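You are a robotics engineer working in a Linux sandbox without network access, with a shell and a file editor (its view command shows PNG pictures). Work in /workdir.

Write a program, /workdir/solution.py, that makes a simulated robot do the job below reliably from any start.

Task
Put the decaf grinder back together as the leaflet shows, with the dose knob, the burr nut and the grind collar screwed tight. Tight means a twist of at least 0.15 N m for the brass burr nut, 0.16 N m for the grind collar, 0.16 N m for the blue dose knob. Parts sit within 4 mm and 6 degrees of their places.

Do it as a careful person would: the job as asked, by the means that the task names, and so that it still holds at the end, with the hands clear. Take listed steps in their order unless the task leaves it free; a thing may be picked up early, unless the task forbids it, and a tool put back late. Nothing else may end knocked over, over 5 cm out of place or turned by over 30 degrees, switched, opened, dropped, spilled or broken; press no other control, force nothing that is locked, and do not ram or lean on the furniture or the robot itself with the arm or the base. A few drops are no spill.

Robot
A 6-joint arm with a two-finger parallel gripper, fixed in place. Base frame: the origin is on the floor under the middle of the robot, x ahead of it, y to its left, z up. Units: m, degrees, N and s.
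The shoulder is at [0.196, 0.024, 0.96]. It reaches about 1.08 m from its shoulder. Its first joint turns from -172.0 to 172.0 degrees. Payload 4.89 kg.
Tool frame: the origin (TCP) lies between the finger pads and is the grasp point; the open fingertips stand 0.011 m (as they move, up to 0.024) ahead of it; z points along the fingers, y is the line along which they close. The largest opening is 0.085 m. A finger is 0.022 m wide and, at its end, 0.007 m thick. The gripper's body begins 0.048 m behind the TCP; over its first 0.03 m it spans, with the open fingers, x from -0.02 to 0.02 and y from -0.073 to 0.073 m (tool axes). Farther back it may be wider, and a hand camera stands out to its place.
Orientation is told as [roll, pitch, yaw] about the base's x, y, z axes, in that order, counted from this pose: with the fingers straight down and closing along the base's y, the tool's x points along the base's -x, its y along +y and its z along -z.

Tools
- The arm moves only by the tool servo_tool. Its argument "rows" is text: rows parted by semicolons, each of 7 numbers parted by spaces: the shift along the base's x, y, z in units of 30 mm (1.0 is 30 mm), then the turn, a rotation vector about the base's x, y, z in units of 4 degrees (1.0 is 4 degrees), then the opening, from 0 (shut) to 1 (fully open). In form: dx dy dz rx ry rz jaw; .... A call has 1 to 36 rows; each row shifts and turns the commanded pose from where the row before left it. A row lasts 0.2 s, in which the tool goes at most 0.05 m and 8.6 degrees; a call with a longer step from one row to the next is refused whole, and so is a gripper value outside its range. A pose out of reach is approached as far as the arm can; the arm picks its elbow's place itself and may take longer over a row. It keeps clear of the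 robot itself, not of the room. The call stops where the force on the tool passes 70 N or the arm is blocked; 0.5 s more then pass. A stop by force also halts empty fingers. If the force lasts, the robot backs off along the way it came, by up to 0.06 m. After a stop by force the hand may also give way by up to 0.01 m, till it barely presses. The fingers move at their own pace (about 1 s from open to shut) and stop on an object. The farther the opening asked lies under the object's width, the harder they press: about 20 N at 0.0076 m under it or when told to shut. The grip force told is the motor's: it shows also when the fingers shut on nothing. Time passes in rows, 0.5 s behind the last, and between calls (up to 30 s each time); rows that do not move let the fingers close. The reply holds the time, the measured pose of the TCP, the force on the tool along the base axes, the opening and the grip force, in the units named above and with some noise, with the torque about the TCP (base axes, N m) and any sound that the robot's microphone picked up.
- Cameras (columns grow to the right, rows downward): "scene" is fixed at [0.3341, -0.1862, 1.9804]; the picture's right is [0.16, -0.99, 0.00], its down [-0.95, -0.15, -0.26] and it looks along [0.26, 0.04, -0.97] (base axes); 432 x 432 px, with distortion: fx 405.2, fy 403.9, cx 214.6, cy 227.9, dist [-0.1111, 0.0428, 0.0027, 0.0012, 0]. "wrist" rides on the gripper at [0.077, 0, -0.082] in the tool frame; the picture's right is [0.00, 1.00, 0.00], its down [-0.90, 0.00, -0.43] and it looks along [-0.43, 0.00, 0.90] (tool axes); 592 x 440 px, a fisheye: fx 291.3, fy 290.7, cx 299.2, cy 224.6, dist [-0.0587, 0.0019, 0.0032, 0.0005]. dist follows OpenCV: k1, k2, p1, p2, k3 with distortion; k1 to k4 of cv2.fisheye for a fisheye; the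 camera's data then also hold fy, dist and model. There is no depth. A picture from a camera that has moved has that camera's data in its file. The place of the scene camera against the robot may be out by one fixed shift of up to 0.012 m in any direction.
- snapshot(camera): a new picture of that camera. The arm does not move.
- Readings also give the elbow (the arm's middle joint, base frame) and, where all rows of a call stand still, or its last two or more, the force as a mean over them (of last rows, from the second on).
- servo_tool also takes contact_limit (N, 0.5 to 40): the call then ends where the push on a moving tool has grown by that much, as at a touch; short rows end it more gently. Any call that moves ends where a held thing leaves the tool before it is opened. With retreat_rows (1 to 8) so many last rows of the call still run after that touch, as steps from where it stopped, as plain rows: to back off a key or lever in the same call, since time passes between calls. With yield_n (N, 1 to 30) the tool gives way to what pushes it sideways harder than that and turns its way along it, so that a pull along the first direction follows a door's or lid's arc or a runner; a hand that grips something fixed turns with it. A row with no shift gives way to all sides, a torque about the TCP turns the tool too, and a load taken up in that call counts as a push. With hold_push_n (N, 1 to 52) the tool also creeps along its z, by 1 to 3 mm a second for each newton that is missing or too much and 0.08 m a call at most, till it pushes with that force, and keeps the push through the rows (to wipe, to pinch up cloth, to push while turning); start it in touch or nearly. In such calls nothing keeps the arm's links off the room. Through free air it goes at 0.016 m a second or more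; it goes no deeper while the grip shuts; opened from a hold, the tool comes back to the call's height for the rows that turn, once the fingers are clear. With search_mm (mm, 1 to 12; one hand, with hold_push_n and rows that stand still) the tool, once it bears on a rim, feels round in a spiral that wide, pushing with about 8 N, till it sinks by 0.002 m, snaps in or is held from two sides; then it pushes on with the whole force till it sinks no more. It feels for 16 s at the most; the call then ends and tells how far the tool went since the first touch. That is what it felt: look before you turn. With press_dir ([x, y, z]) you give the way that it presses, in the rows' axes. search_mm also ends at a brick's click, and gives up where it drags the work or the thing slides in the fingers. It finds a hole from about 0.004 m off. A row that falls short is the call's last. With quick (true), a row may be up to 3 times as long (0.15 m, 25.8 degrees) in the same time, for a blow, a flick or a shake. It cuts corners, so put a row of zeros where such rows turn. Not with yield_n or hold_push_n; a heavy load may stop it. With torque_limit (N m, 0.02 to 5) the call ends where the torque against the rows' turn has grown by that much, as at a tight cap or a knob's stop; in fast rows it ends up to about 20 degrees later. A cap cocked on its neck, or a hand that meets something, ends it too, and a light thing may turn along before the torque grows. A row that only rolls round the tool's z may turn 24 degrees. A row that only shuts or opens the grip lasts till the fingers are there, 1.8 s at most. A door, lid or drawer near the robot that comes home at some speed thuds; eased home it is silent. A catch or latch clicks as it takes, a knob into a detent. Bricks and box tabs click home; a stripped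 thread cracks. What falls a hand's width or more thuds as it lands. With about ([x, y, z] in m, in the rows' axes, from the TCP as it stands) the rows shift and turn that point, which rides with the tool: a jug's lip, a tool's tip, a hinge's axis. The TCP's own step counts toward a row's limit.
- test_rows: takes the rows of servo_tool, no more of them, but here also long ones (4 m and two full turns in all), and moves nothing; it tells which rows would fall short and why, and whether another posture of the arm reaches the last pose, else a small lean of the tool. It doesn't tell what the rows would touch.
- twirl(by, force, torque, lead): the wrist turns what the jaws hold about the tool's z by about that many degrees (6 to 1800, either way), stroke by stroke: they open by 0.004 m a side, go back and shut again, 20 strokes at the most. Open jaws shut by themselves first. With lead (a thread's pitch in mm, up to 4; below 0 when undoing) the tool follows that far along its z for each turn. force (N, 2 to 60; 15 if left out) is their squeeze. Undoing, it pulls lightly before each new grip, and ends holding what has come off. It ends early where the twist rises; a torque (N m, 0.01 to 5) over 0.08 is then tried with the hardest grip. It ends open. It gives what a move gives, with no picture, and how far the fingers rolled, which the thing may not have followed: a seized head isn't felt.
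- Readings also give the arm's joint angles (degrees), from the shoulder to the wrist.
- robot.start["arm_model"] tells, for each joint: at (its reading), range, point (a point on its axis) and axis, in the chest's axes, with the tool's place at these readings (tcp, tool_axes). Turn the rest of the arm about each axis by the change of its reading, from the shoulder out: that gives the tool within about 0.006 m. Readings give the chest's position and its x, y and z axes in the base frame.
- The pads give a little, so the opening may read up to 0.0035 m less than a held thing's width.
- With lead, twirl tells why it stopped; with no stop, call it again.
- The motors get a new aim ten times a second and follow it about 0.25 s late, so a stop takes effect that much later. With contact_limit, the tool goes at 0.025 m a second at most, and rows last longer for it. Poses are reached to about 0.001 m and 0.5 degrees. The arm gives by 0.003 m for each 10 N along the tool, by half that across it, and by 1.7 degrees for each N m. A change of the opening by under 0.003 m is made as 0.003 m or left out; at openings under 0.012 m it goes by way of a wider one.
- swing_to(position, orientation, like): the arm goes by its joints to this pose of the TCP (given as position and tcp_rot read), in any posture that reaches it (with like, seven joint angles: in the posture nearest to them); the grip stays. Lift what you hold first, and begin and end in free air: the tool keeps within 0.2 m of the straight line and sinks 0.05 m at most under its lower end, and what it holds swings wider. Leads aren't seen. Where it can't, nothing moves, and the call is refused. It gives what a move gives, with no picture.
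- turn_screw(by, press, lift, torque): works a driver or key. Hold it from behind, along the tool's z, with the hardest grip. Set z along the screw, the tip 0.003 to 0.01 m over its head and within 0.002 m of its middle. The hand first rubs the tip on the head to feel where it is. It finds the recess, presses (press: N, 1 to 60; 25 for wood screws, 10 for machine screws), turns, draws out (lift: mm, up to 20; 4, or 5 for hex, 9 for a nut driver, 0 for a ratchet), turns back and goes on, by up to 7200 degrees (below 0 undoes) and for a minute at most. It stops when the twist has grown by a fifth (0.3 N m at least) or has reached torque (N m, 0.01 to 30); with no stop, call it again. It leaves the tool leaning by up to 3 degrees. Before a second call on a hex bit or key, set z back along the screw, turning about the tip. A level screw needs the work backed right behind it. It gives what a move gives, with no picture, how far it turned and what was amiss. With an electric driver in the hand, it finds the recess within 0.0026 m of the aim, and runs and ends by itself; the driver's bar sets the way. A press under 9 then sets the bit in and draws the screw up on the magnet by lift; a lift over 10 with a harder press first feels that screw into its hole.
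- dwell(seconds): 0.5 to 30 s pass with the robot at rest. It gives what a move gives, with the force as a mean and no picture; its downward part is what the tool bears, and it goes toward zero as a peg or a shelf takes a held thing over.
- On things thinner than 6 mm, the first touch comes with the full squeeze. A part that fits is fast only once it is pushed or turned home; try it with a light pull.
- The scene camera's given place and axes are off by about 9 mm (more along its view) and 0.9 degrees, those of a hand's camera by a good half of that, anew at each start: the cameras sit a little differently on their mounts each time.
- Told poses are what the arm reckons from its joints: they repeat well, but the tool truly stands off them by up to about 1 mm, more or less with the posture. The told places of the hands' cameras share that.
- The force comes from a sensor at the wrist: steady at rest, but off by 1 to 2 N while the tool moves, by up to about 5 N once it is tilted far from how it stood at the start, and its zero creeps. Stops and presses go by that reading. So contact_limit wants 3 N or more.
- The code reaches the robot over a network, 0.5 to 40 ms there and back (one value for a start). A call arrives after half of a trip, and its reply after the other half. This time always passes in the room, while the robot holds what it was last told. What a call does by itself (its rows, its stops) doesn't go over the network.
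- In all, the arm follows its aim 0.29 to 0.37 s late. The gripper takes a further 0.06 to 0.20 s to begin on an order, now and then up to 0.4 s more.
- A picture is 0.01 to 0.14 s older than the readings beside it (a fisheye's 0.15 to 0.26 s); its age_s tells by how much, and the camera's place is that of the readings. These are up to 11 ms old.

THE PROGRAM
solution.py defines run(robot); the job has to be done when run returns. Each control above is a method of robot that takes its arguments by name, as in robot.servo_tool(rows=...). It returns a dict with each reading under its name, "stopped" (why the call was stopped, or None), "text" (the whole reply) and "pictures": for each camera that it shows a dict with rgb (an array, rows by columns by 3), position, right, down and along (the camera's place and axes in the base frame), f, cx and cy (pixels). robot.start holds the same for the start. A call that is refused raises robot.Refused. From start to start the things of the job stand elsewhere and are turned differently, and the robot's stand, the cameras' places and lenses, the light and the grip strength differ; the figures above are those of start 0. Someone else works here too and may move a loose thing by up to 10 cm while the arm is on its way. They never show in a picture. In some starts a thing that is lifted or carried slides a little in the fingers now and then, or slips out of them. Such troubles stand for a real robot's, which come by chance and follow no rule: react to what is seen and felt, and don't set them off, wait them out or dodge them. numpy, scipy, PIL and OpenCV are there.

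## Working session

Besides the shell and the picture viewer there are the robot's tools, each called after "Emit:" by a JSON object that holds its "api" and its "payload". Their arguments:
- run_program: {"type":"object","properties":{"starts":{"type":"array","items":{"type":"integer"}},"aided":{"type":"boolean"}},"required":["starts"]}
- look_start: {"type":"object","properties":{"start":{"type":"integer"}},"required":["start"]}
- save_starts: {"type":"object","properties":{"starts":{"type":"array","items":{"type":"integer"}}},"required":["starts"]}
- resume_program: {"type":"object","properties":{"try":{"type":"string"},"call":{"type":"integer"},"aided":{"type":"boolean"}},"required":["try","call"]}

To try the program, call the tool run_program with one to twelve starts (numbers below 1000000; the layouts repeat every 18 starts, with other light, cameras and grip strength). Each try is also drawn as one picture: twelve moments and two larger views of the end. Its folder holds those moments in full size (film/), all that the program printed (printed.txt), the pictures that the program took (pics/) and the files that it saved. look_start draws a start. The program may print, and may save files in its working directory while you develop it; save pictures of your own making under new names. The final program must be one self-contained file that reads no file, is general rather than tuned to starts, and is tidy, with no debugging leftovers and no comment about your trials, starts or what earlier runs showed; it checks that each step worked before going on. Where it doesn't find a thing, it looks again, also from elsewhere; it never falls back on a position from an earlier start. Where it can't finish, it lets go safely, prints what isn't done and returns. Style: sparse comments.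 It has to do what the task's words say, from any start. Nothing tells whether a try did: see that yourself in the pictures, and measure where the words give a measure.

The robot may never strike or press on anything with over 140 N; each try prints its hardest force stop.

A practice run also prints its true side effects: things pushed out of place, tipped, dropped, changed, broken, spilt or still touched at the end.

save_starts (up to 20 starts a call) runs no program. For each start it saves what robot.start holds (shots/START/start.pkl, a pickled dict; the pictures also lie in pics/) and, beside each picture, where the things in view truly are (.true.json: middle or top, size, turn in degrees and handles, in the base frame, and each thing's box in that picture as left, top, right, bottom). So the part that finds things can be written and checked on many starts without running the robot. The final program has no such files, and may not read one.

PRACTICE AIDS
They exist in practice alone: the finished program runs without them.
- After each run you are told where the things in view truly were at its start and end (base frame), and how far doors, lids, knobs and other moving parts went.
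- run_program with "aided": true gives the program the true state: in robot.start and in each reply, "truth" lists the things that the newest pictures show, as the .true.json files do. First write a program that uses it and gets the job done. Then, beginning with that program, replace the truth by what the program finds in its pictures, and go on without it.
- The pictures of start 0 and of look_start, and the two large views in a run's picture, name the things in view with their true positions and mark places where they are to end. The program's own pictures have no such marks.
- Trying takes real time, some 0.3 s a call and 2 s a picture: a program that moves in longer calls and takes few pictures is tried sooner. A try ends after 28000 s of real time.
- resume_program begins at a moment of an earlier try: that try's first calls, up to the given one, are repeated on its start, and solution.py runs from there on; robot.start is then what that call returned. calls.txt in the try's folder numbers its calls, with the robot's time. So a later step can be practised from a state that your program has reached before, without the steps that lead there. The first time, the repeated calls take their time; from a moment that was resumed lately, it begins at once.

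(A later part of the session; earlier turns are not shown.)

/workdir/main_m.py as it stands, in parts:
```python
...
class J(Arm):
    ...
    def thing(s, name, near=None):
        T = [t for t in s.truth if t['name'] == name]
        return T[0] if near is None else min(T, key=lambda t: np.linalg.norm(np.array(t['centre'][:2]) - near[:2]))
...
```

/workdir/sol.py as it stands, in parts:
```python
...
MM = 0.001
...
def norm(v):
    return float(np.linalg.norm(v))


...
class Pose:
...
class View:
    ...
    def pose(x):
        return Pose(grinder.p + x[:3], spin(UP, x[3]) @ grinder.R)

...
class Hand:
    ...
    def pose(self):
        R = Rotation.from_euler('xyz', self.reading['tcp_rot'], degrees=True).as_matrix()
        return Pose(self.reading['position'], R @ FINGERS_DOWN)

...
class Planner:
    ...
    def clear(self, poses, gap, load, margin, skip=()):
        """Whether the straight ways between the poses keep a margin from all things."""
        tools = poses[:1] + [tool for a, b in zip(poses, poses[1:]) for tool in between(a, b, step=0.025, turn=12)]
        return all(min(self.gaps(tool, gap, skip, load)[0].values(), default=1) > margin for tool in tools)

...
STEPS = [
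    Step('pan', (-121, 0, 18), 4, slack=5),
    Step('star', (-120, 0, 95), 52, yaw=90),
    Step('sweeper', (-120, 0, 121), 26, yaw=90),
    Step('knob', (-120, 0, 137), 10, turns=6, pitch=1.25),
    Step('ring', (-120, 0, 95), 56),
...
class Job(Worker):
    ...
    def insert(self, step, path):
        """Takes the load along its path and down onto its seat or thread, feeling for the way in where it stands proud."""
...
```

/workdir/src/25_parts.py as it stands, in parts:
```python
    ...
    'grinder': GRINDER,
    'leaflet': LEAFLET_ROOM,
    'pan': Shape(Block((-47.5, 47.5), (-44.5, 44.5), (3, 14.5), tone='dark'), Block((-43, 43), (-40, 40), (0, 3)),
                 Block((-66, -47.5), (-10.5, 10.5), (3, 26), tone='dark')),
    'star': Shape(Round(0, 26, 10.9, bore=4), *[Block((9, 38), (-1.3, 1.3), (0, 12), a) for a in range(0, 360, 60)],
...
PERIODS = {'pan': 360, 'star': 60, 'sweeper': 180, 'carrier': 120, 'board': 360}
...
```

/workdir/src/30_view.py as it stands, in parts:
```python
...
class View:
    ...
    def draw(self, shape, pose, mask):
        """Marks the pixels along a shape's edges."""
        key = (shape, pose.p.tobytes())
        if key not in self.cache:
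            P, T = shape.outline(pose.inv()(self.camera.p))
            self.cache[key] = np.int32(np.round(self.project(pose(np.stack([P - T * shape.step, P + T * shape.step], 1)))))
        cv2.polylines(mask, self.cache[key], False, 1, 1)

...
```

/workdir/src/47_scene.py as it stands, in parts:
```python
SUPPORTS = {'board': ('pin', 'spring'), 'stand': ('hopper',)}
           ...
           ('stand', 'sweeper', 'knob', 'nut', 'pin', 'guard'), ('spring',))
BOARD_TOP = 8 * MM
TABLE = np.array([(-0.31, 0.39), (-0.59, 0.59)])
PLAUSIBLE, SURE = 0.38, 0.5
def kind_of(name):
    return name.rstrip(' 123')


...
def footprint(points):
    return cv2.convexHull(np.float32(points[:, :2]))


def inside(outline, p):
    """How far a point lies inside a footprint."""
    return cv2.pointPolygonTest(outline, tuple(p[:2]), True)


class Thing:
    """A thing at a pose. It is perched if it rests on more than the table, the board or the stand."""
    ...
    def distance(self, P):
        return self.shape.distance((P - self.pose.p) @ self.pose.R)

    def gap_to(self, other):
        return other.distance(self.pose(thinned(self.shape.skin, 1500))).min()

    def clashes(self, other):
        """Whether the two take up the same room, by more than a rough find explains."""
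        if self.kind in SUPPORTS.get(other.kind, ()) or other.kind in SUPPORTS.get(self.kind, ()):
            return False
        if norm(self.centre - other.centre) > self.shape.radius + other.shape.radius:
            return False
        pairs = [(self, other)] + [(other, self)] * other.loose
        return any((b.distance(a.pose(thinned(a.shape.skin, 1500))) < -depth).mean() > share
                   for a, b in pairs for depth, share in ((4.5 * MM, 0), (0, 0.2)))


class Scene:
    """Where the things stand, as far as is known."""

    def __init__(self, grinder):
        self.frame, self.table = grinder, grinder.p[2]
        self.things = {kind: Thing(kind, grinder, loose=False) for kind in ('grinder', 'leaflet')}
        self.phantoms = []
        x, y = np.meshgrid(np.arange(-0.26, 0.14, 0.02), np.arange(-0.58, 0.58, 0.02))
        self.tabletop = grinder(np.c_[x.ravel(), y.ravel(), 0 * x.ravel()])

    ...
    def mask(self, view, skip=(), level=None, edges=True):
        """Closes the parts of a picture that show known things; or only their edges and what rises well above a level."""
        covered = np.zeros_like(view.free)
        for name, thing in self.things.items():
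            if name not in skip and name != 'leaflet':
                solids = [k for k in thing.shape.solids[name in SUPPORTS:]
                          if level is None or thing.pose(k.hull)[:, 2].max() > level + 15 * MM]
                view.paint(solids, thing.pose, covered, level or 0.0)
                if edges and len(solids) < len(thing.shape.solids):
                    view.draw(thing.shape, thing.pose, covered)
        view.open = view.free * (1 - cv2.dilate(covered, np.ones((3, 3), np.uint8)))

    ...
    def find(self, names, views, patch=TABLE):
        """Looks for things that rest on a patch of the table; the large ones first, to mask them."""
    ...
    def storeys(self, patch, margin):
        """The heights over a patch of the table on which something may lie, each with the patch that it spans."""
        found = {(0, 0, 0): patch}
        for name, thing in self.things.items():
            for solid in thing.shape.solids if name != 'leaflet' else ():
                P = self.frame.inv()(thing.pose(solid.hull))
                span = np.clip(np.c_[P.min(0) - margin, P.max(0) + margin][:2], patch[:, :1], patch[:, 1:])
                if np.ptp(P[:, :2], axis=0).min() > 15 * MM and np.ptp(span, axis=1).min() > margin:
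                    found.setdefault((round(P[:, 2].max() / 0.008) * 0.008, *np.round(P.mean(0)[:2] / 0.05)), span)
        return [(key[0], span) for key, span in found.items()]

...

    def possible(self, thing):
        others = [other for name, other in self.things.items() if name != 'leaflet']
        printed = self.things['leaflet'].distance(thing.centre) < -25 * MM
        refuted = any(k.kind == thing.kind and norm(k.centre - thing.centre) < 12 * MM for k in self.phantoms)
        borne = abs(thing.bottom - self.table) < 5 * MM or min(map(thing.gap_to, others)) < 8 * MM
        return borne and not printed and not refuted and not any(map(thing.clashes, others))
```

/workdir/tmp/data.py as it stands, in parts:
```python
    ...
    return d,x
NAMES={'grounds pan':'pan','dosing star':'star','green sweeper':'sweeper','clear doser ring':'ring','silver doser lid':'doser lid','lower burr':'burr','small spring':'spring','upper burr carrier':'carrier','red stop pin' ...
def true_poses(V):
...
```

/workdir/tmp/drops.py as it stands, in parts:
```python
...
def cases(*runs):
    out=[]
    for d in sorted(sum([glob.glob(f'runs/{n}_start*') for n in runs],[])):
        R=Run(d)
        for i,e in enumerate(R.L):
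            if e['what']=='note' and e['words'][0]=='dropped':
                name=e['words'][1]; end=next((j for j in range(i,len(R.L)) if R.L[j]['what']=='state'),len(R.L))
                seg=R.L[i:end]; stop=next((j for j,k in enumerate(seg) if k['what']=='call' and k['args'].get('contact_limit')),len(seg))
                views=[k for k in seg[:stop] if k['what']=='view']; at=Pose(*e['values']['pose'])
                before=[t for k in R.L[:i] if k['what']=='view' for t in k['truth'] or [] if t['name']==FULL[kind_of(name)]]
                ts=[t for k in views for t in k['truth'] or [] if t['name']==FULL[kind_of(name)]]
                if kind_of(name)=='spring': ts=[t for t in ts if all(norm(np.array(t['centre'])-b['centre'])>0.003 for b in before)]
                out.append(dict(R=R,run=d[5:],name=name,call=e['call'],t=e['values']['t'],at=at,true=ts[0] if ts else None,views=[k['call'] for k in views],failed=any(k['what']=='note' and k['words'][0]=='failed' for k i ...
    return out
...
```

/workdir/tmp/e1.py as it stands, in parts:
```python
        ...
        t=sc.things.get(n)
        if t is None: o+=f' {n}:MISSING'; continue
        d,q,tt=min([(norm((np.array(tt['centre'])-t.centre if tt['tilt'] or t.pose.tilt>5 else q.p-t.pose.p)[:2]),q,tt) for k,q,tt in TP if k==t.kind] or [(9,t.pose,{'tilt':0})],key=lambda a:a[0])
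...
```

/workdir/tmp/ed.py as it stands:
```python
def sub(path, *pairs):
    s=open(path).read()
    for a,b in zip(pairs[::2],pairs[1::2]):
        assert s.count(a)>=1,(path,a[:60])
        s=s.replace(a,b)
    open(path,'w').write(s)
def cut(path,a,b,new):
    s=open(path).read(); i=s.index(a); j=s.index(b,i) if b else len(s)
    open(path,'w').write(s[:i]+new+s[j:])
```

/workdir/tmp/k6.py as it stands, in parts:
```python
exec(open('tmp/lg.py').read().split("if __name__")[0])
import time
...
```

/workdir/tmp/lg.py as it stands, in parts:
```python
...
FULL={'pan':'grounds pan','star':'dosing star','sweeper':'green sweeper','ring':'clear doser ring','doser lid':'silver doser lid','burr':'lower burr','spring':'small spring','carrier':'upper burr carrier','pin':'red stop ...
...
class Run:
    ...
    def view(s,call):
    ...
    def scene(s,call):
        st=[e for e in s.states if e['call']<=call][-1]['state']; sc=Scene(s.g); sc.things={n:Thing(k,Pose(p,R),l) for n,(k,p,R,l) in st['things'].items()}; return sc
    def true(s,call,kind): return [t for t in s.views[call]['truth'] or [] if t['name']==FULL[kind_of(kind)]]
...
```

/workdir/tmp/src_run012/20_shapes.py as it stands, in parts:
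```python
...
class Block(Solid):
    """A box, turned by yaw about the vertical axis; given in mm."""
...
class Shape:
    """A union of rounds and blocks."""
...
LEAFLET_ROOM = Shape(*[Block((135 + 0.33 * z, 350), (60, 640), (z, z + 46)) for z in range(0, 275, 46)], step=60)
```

View /workdir/tmp/o.png

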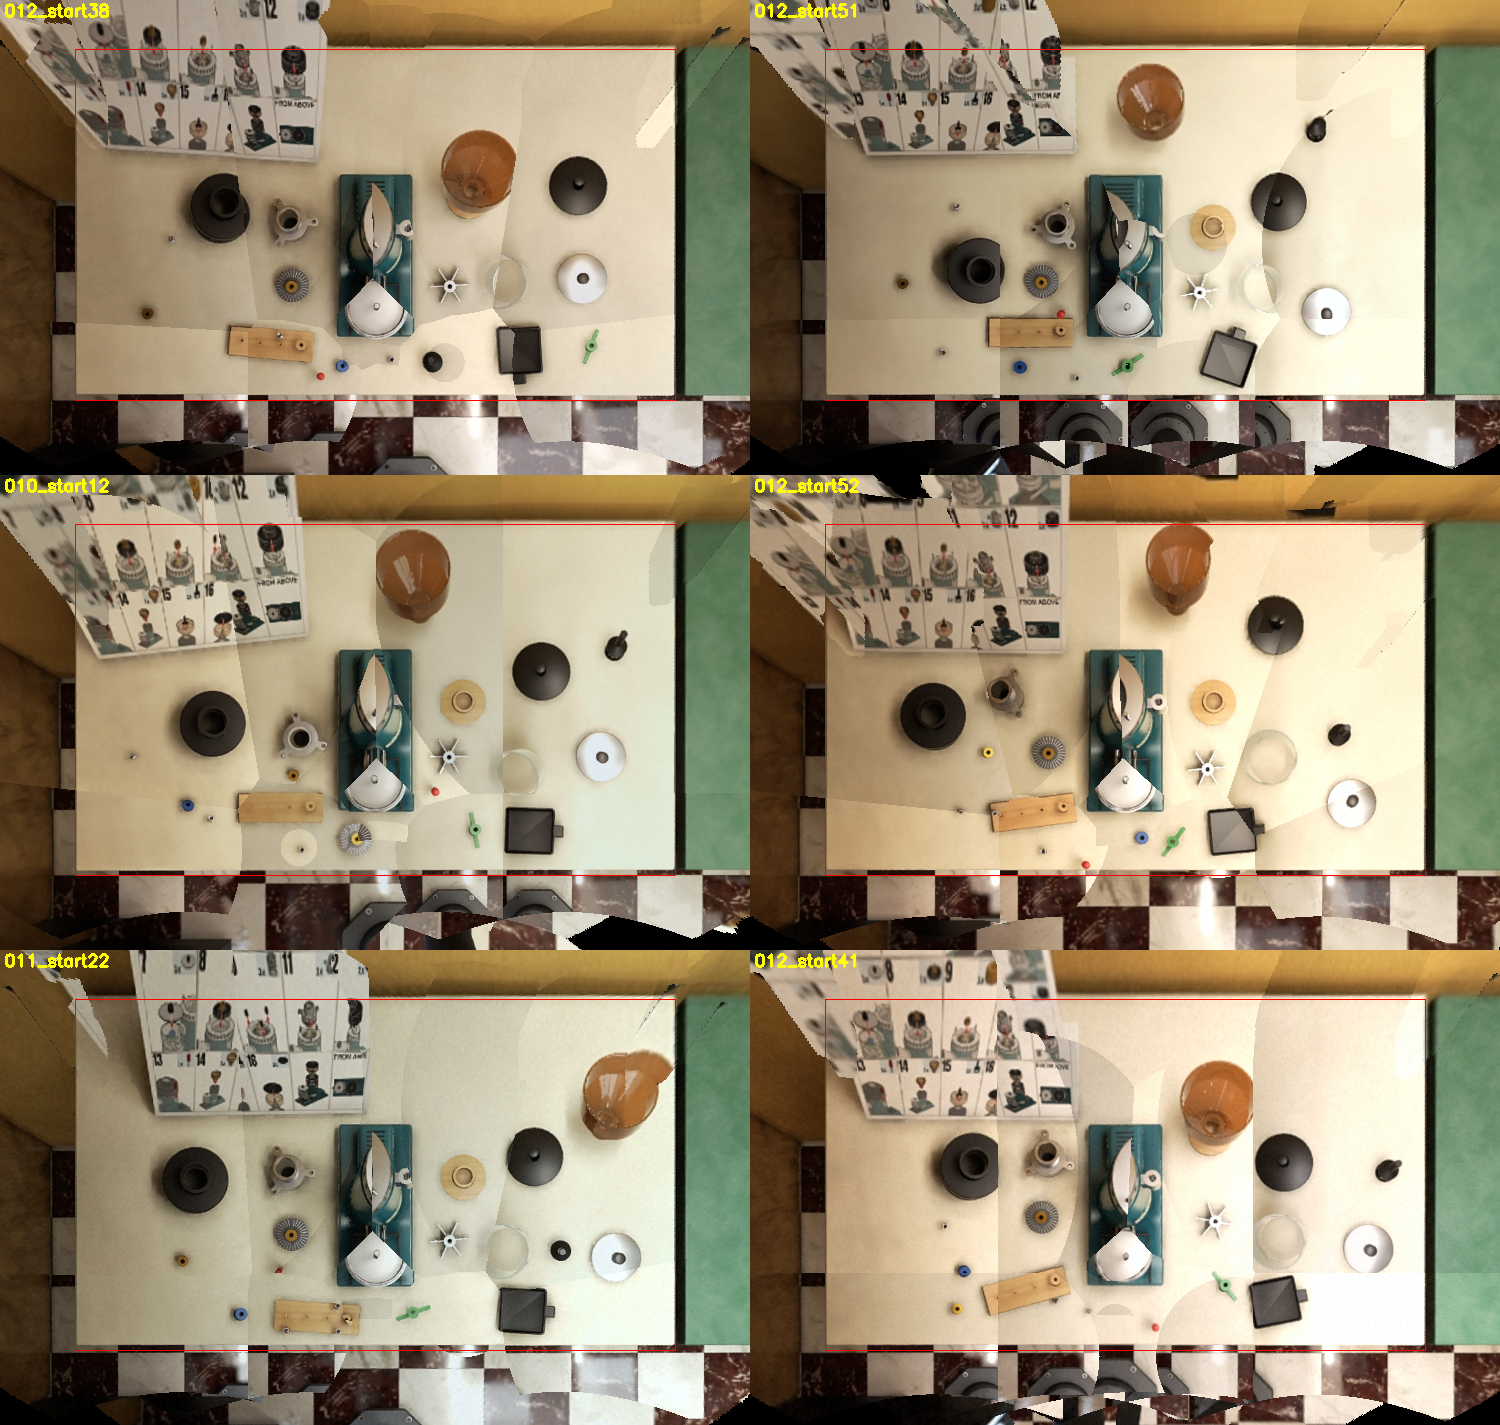

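```bash
cd /workdir && python3 - <<'EOF'
import sys; sys.path.insert(0,'tmp')
from ed import *
s=open('src/20_shapes.py').read().rstrip('\n')
s+="""
WALL = Shape(Block((415, 500), (-700, 700), (0, 800)), step=100)
TABLE_TOP = Shape(Block((-290, 410), (-600, 600), (-4, 0)), step=20, clear=True)
"""
open('src/20_shapes.py','w').write(s)
sub('src/25_parts.py',"    'leaflet': LEAFLET_ROOM,\n","    'leaflet': LEAFLET_ROOM,\n    'wall': WALL,\n")
cut('src/47_scene.py','    def clashes(','class Scene','''    def clashes(self, other):
        """Whether the two take up the same room, by more than a rough find explains."""
        if self.kind in SUPPORTS.get(other.kind, ()) or other.kind in SUPPORTS.get(self.kind, ()):
            return False
        pairs = [(self, other), (other, self)][:1 + other.loose]
        if other.loose and not any(k.perched or k.pose.tilt > 20 or k.kind == 'board' for k in (self, other)):
            return any(inside(footprint(a.corners), b.centre) > -0.6 * inside(footprint(b.corners), b.centre)
                       for a, b in pairs)
        return any(a.gap_to(b) < -4.5 * MM for a, b in pairs) or norm(self.centre - other.centre) < 10 * MM


''')
sub('src/47_scene.py',"TABLE = np.array([(-0.31, 0.39), (-0.59, 0.59)])","TABLE = np.array([(-0.29, 0.39), (-0.59, 0.59)])",
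"for kind in ('grinder', 'leaflet')}","for kind in ('grinder', *BACKGROUND)}",
"BOARD_TOP = 8 * MM\n","BACKGROUND = ('leaflet', 'wall')\nBOARD_TOP = 8 * MM\n",
"if name not in skip and name != 'leaflet':","if name not in skip and name not in BACKGROUND:",
"if name != 'leaflet' else ():","if name not in BACKGROUND else ():",
"        view.open = view.free *","        if edges:\n            view.draw(TABLE_TOP, self.frame, covered)\n        view.open = view.free *")
cut('src/47_scene.py','    def possible(',None,'''    def possible(self, thing):
        """Whether a find is borne by something, takes no other thing's room, and is no print or known phantom."""
        others = [other for name, other in self.things.items() if name not in BACKGROUND]
        steady = thing.kind in PERIODS or abs(thing.pose.tilt - thing.stable_tilt) < 12
        borne = steady and abs(thing.bottom - self.table) < 6 * MM or min(map(thing.gap_to, others)) < 8 * MM
        printed = self.things['leaflet'].distance(thing.centre) < -25 * MM
        refuted = any(k.kind == thing.kind and norm(k.centre - thing.centre) < 12 * MM for k in self.phantoms)
        return borne and not printed and not refuted and not any(map(thing.clashes, others))
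''')
sub('tmp/lg.py',"sc.things={n:Thing(k,Pose(p,R),l) for n,(k,p,R,l) in st['things'].items()}","sc.things.update({n:Thing(k,Pose(p,R),l) for n,(k,p,R,l,*_) in st['things'].items()})")
EOF
python3 build.py dev/log.py
cat > tmp/e2.py <<'EOF'
# initial survey on logged runs vs truth
import sys,time; sys.path.insert(0,'tmp')
from n1 import *
ALL=[*SUPPORTS,*(s.name for s in STEPS)]
NAMES={v:k for k,v in FULL.items()}; NAMES.update({'peg board':'board','hopper stand':'stand'})
FOUND=[]
_admit=Scene.admit
def admit(self,names,found): FOUND.extend(found); _admit(self,names,found)
Scene.admit=admit
dirs=sorted(sum([glob.glob(f'runs/{n}_start*') for n in sys.argv[2:]],[])); res={}
for i,d in enumerate(dirs):
    if i%2!=int(sys.argv[1]): continue
    R=Run(d); calls=[c for c in sorted(R.views) if c<=R.states[0]['call']][1:]; V=[R.view(c) for c in calls]; T=[]
    for c in calls:
        for t in R.views[c]['truth'] or []:
            if t['name'] in NAMES and not any(k['name']==t['name'] and norm(np.array(k['centre'])-t['centre'])<0.005 for k in T): T.append(t)
    if not T: continue
    sc=Scene(R.g); t0=time.time(); FOUND.clear(); sc.find(ALL,V); o=''
    for n in ALL:
        t=sc.things.get(n); ts=[k for k in T if NAMES[k['name']]==kind_of(n)]
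        if t is None: o+=f' {n}:MISSING'; continue
        if not ts: o+=f' {n}:?{t.score:.2f}'; continue
        tr=min(ts,key=lambda k:norm(t.centre-k['centre'])); e=norm(t.centre-tr['centre'])*1000
        g=max([k.score for k in FOUND if k.kind==t.kind and all(norm(k.centre-q['centre'])>0.025 for q in ts)] or [0])
        bad=e>(21 if n=='carrier' else 3.5) or abs(t.pose.tilt-tr.get('tilt',0))>5
        if bad or t.score<0.48 or g>t.score-0.15: o+=f' {n}:{t.score:.2f}/{g:.2f}'+(f' E{e:.0f} T{t.pose.tilt:.0f}' if bad else '')
    print(d[5:],round(time.time()-t0),o,flush=True); res[d]={n:(t.kind,t.pose.p,t.pose.R) for n,t in sc.things.items()}
pickle.dump(res,open(f'tmp/scenes_new{sys.argv[1]}.pkl','wb'))
EOF
export OMP_NUM_THREADS=1 OPENBLAS_NUM_THREADS=1; (timeout 570 python3 tmp/e2.py 0 010 011 012 > tmp/f1_0.txt 2>&1 &) ; timeout 570 python3 tmp/e2.py 1 010 011 012 > tmp/f1_1.txt 2>&1; sleep 5; cat tmp/f1_0.txt tmp/f1_1.txt | sort
```

```text
010_start0 26  board:?0.70 stand:?0.75 star:0.45/0.16 ring:0.50/0.44 spring 3:0.52/0.25 E5 T90 carrier:0.46/0.11
010_start1 23  board:?0.70 stand:?0.50 hopper:0.62/0.22 E4 T0
010_start10 34  board:?0.71 stand:?0.79 ring:0.54/0.45 carrier:0.44/0.11
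010_start12 33  board:?0.71 stand:?0.77 ring:0.56/0.41 spring 1:0.70/0.18 E3 T90
010_start3 34  board:?0.68 stand:?0.56 star:0.43/0.16 spring 3:0.43/0.25 carrier:0.46/0.05 hopper:0.66/0.26 E5 T0
010_start6 34  board:?0.70 stand:?0.76 ring:0.53/0.41 carrier:0.47/0.07
010_start8 28  board:?0.74 stand:?0.59 carrier:0.48/0.12 hopper:0.68/0.26 E5 T0
010_start9 28  board:?0.70 stand:?0.57 carrier:0.44/0.19 hopper:0.61/0.25 E5 T0
011_start20 28  board:?0.71 stand:?0.56 hopper:0.66/0.27 E4 T0
011_start22 30  board:?0.62 stand:?0.77 ring:0.50/0.41 carrier:0.45/0.12
011_start23 26  board:?0.69 stand:?0.59 star:0.46/0.19 ring:0.41/0.43 carrier:0.47/0.06 hopper:0.70/0.34 E6 T0
011_start26 27  board:?0.73 stand:?0.53 hopper:0.61/0.21 E4 T0
011_start27 27  board:?0.68 stand:?0.53 star:0.46/0.17 ring:0.56/0.43 spring 3:0.44/0.24 carrier:0.48/0.18 hopper:0.58/0.22 E6 T0
011_start30 25  board:?0.70 stand:?0.78
011_start31 25  board:?0.74 stand:?0.77 star:0.43/0.19 ring:0.53/0.40 carrier:0.42/0.15
011_start32 26  board:?0.71 stand:?0.79 ring:0.53/0.42
012_start38 25  board:?0.68 stand:?0.56 carrier:0.48/0.11 hopper:0.66/0.24 E4 T0
012_start40 26  board:?0.64 stand:?0.78 star:0.46/0.16 ring:0.46/0.42
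012_start41 26  board:?0.69 stand:?0.56 star:0.47/0.17 carrier:0.45/0.04 hopper:0.63/0.23 E5 T0
012_start43 26  board:?0.68 stand:?0.55 star:0.45/0.19 spring 3:0.48/0.21 carrier:0.42/0.12 hopper:0.68/0.23 E5 T0
012_start47 27  board:?0.72 stand:?0.53 star:0.44/0.22 ring:0.45/0.33 hopper:0.66/0.28 E4 T0
012_start49 25  board:?0.71 stand:?0.77 star:0.44/0.20 ring:0.45/0.40 carrier:0.44/0.12
012_start51 24  board:?0.70 stand:?0.78 spring 3:0.66/0.29 E3 T90
012_start52 23  board:?0.68 stand:?0.79 spring 3:0.64/0.25 E4 T90
```

```bash
cd /workdir; ls; wc -l src/* dev/* ; cat build.py
```

```text
build.py
dev
lib0.py
main_leaf.py
main_m.py
main_survey.py
main_t.py
pics
runs
shots
sol.py
solution.py
src
start0
tmp
  104 src/10_base.py
  186 src/20_shapes.py
   43 src/25_parts.py
  184 src/30_view.py
   49 src/40_grinder.py
  134 src/45_find.py
  235 src/47_scene.py
   72 src/50_arm.py
   76 src/55_hand.py
  248 src/60_plan.py
  207 src/70_work.py
  195 src/80_job.py
   12 src/90_run.py
   22 dev/collect.py
   37 dev/drop.py
   57 dev/learn.py
   78 dev/log.py
 1939 total
import sys, glob
parts = [open(f).read().strip('\n') for f in sorted(glob.glob('src/*.py'))] + [open(f).read().strip('\n') for f in sys.argv[1:]]
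open('solution.py', 'w').write('\n\n\n'.join(parts) + '\n')
open('sol.py', 'w').write('\n\n\n'.join(open(f).read().strip('\n') for f in sorted(glob.glob('src/*.py'))) + '\n')
```

```bash
cd /workdir; cat src/00_* src/10_* src/20_* 2>/dev/null
```

```text
"""Assembles the decaf grinder as its leaflet shows, guided by the hand camera and by touch."""
import collections
import contextlib
import functools
import itertools
import math

import cv2
import numpy as np
from scipy import ndimage, sparse
from scipy.sparse.csgraph import dijkstra
from scipy.spatial.transform import Rotation

MM = 0.001
UP = np.array([0.0, 0.0, 1.0])
FINGERS_DOWN = np.diag([-1.0, 1.0, -1.0])
LENS = np.array([0.077, 0.0, -0.082])
FULL_GAP = 0.085


class Trouble(Exception):
    """A step went wrong in a way that a new attempt may mend."""


class GiveUp(Exception):
    """The job cannot be carried on."""


def vec(x, y, z=0.0):
    return np.array([x, y, z], float)


def norm(v):
    return float(np.linalg.norm(v))


def unit(v):
    return np.asarray(v, float) / max(norm(v), 1e-12)


def wrap(angle, period=360.0):
    return (angle + period / 2) % period - period / 2


def heading(v):
    return math.degrees(math.atan2(v[1], v[0]))


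def toward(yaw):
    return vec(math.cos(math.radians(yaw)), math.sin(math.radians(yaw)))


def spin(axis, degrees):
    return cv2.Rodrigues(np.asarray(axis, float) * math.radians(degrees))[0]


def angle_between(a, b):
    return math.degrees(math.acos(np.clip(unit(a) @ unit(b), -1, 1)))


def tool_axes(yaw, lean=0.0):
    """Fingers down, the camera looking toward yaw; lean tips the fingers that way too."""
    return spin(UP, yaw) @ spin((0, 1, 0), -lean) @ FINGERS_DOWN


def thinned(items, count):
    return items[np.linspace(0, len(items) - 1, min(count, len(items))).astype(int)]


def tip_reach(gap):
    """How far the fingertips stand ahead of the TCP."""
    return float(np.interp(gap / MM, (0, 12, 25, 42, 59, 72, 85), (24.2, 24.4, 24.1, 22.3, 19.2, 15.7, 11.1))) * MM


class Pose:
    def __init__(self, p=(0, 0, 0), R=np.eye(3)):
        self.p, self.R = np.array(p, float), R

    def __call__(self, points):
        return np.asarray(points, float) @ self.R.T + self.p

    def __mul__(self, other):
        return Pose(self(other.p), self.R @ other.R)

    def inv(self):
        return Pose(-self.p @ self.R, self.R.T)

    def moved(self, shift):
        return Pose(self.p + shift, self.R)

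    def turned(self, R, about):
        return Pose(R @ (self.p - about) + about, R @ self.R)

    @property
    def yaw(self):
        return heading(self.R[:, 0])

    @property
    def axis(self):
        return self.R[:, 2]

    @property
    def tilt(self):
        return angle_between(self.axis, UP)
class Solid:
    def hull(self):
        return np.vstack([points for points, _ in self.edges(UP, 2 * MM)])


class Round(Solid):
    """A cylinder or cone about a vertical axis, with an optional bore; given in mm."""

    def __init__(self, z0, z1, r, top=None, bore=0.0, wall=None, at=(0, 0), tone=None):
        self.z0, self.z1, self.tone = z0 * MM, z1 * MM, tone
        self.at = vec(*at) * MM
        self.outer = np.array([r, r if top is None else top]) * MM
        self.inner = np.full(2, bore * MM) if wall is None else self.outer - wall * MM

    def distance(self, P):
        r, z = np.hypot(P[..., 0] - self.at[0], P[..., 1] - self.at[1]), P[..., 2]
        t = np.clip((z - self.z0) / (self.z1 - self.z0), 0, 1)
        side = r - self.outer[0] - t * (self.outer[1] - self.outer[0])
        if self.inner.any():
            side = np.maximum(side, self.inner[0] + t * (self.inner[1] - self.inner[0]) - r)
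        return signed_length(side, np.maximum(self.z0 - z, z - self.z1))

    def ring(self, r, z, step):
        a = np.linspace(0, 2 * np.pi, int(np.clip(2 * np.pi * r / step, 12, 72)), endpoint=False)
        out = np.c_[np.cos(a), np.sin(a), 0 * a]
        return self.at + z * UP + r * out, np.cross(UP, out)

    def edges(self, eye, step):
        found = [self.ring(r, z, step) for radii in (self.outer, self.inner)
                 for r, z in zip(radii, (self.z0, self.z1)) if r > 0]
        d = eye - self.at
        r_eye = self.outer[0] + (d[2] - self.z0) / (self.z1 - self.z0) * (self.outer[1] - self.outer[0])
        cosine = r_eye / max(math.hypot(d[0], d[1]), 1e-9)
        if abs(cosine) < 1:
            for side in (-1, 1):
                out = toward(heading(d) + side * math.degrees(math.acos(cosine)))
                found.append(segment(self.at + out * self.outer[0] + self.z0 * UP,
                                     self.at + out * self.outer[1] + self.z1 * UP, step))
        return found

    def skin(self, step):
        n = max(1, int((self.z1 - self.z0) / step))
        rings = [(self.outer[0] + t * (self.outer[1] - self.outer[0]), self.z0 + t * (self.z1 - self.z0))
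                 for t in (np.arange(n) + 0.5) / n]
        for k, z in enumerate((self.z0, self.z1)):
            n = max(1, int((self.outer[k] - self.inner[k]) / step))
            rings += [(self.inner[k] + t * (self.outer[k] - self.inner[k]), z) for t in (np.arange(n) + 0.5) / n]
        return np.vstack([self.ring(r, z, step)[0] for r, z in rings])


class Block(Solid):
    """A box, turned by yaw about the vertical axis; given in mm."""

    def __init__(self, xs, ys, zs, yaw=0.0, tone=None):
        self.span = np.sort(np.array([xs, ys, zs], float), axis=1) * MM
        self.R, self.tone = spin(UP, yaw), tone

    def distance(self, P):
        Q = abs(P @ self.R - self.span.mean(1)) - np.ptp(self.span, axis=1) / 2
        return signed_length(signed_length(Q[..., 0], Q[..., 1]), Q[..., 2])

    def edges(self, eye, step):
        found = []
        for k in range(3):
            for i, j in ((0, 0), (0, 1), (1, 0), (1, 1)):
                ends = np.zeros((2, 3))
                ends[:, k] = self.span[k]
                ends[:, k - 1], ends[:, k - 2] = self.span[k - 1, i], self.span[k - 2, j]
                found.append(segment(*ends @ self.R.T, step))
        return found

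    def skin(self, step):
        counts = np.maximum(1, np.ptp(self.span, axis=1) // step).astype(int)
        inner = [lo + (np.arange(n) + 0.5) / n * (hi - lo) for (lo, hi), n in zip(self.span, counts)]
        faces = [np.stack(np.meshgrid(*inner[:k], self.span[k], *inner[k + 1:]), -1).reshape(-1, 3) for k in range(3)]
        return np.vstack(faces) @ self.R.T


def signed_length(a, b):
    return np.where((a > 0) & (b > 0), np.sqrt(a * a + b * b), np.maximum(a, b))


def segment(a, b, step):
    n = max(1, int(norm(b - a) / step))
    return a + ((np.arange(n) + 0.5) / n)[:, None] * (b - a), np.tile(unit(b - a), (n, 1))


class Shape:
    """A union of rounds and blocks."""

    def __init__(self, *solids, step=2.5, clear=False):
        self.solids, self.step, self.clear = solids, step * MM, clear
        skins = [s.skin(self.step) for s in solids]
        self.skin = np.vstack(skins)
        self.tones = np.concatenate([[s.tone or ''] * len(k) for s, k in zip(solids, skins)])
        self.corners = np.vstack([p for s in solids for p, _ in s.edges(UP, self.step)])
        self.middle = (self.corners.min(0) + self.corners.max(0)) / 2
        self.radius = np.linalg.norm(self.corners - self.middle, axis=1).max()
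        self.height = self.corners[:, 2].max()
        self.seen = {}

    def distance(self, P):
        return functools.reduce(np.minimum, (s.distance(P) for s in self.solids))

    def hides(self, P, eye, margin=-0.1 * MM):
        if self.clear:
            return np.zeros(len(P), bool)
        rays = eye - P
        rays /= np.linalg.norm(rays, axis=1, keepdims=True)
        steps = np.geomspace(0.8 * MM, 2 * self.radius, 36)
        return (self.distance(np.float32(P[:, None] + steps[:, None] * rays[:, None])) < margin).any(1)

    def outline(self, eye):
        """Points and directions of the edges that show from eye."""
        P, T = map(np.vstack, zip(*[e for s in self.solids for e in s.edges(eye, self.step)]))
        shown = ~self.hides(P, eye)
        return P[shown], T[shown]

    def from_above(self, up):
        """Some of the level edges, and some points of each tone, that show from the direction up."""
        key = tuple(np.round(up, 3))
        if key not in self.seen:
            P, T = self.outline(3 * up)
            level = thinned(np.flatnonzero(abs(T @ up) < 0.7), 80)
            shown = ~self.hides(self.skin, 3 * up)
            self.seen[key] = P[level], T[level], {tone: thinned(self.skin[shown & (self.tones == tone)], 24)
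                                                  for tone in sorted(set(self.tones) - {''})}
        return self.seen[key]


@functools.cache
def finger_shape(gap_mm):
    """The gripper's fingers and links in the tool frame."""
    half, tip = gap_mm / 2, tip_reach(gap_mm * MM) / MM
    solids = [Block((-20, 20), (-40, 40), (-100, -62))]
    for s in (-1, 1):
        solids += [Block((-11, 11), (s * half, s * (half + 7)), (tip - 38, tip - 0.7)),
                   Block((-7.5, 7.5), (s * (half + 7), s * (half + 12)), (tip - 43, tip - 9)),
                   Block((-13, 13), (s * half, s * (half + 31)), (tip - 60, tip - 43)),
                   Block((-19, 19), (s * min(half, 12 + 0.3 * half), s * min(half + 44, 73)), (-85, tip - 60))]
    return Shape(*solids, step=5)


@functools.cache
def hand_balls(gap_mm):
    """Centres and radii of balls that cover the hand with its camera, in the tool frame."""
    fingers = finger_shape(gap_mm)
    points = np.vstack([fingers.corners, fingers.skin[fingers.skin[:, 2] > -20 * MM]])
    balls = np.array([(85, 0, -93, 25), (60, 0, -105, 25), (-50, 0, -95, 27), (0, 0, -100, 42), (0, 0, -130, 45)]) * MM
    return np.vstack([points, balls[:, :3]]), np.r_[np.zeros(len(points)), balls[:, 3]]


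def pad_edges(gap):
    """The edges of the finger pads that the camera sees against the background, in the tool frame."""
    half, tip = gap / MM / 2, tip_reach(gap) / MM
    ends = [((-11, half + 0.3, tip - 34), (-11, half + 0.3, tip - 5)), ((-7, half, tip), (7, half, tip)),
            ((10, half + 1, tip - 1.8), (10, half + 6, tip - 1.8)), ((11, half + 6.8, tip - 34), (11, half + 6.8, tip - 3))]
    lines = [segment(vec(*a) * (MM, s * MM, MM), vec(*b) * (MM, s * MM, MM), 1.5 * MM) for a, b in ends for s in (-1, 1)]
    return tuple(map(np.vstack, zip(*lines)))


# The grinder's frame lies on the table under the tower; x points from the doser to the tower.
DOSER = vec(-120, 0) * MM
BOSS = vec(0, -69) * MM
POSTS = [toward(a) * 44 * MM for a in (0, 120, 240)]
GRINDER = Shape(
    Block((-170, 143.5), (-74, 74), (6, 15)),
    Block((55, 128), (-40, 40), (15, 45)),
    Block((-80, -50), (-22, 22), (72, 92)),
    Block((-69.5, -52), (-13.5, 13.5), (128, 150.5)),
    Block((-168, -66), (-50, -46), (15, 19)),
    Block((-168, -66), (46, 50), (15, 19)),
    *[Block((-150, -45), (s * 27, s * 33), (53.5, 59)) for s in (-1, 1)],
    Round(15, 168, 56),
    Round(168, 171, 53.4),
    Round(171, 187.5, 53.4, bore=35.1),
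    Round(171, 207, 3.5),
    Round(146, 172, 9, bore=3.6, at=(0, -69)),
    Round(84.5, 95, 47, at=(-120, 0)),
    Round(95, 108.3, 42.2, bore=40.2, at=(-120, 0)),
    Round(95, 147, 3.7, at=(-120, 0)),
    *[Round(187.5, 210.5, 2, at=p[:2] / MM) for p in POSTS], step=4)
LEAFLET_ROOM = Shape(*[Block((135 + 0.33 * z, 350), (60, 640), (z, z + 46)) for z in range(0, 275, 46)], step=60)
WALL = Shape(Block((415, 500), (-700, 700), (0, 800)), step=100)
TABLE_TOP = Shape(Block((-290, 410), (-600, 600), (-4, 0)), step=20, clear=True)
```

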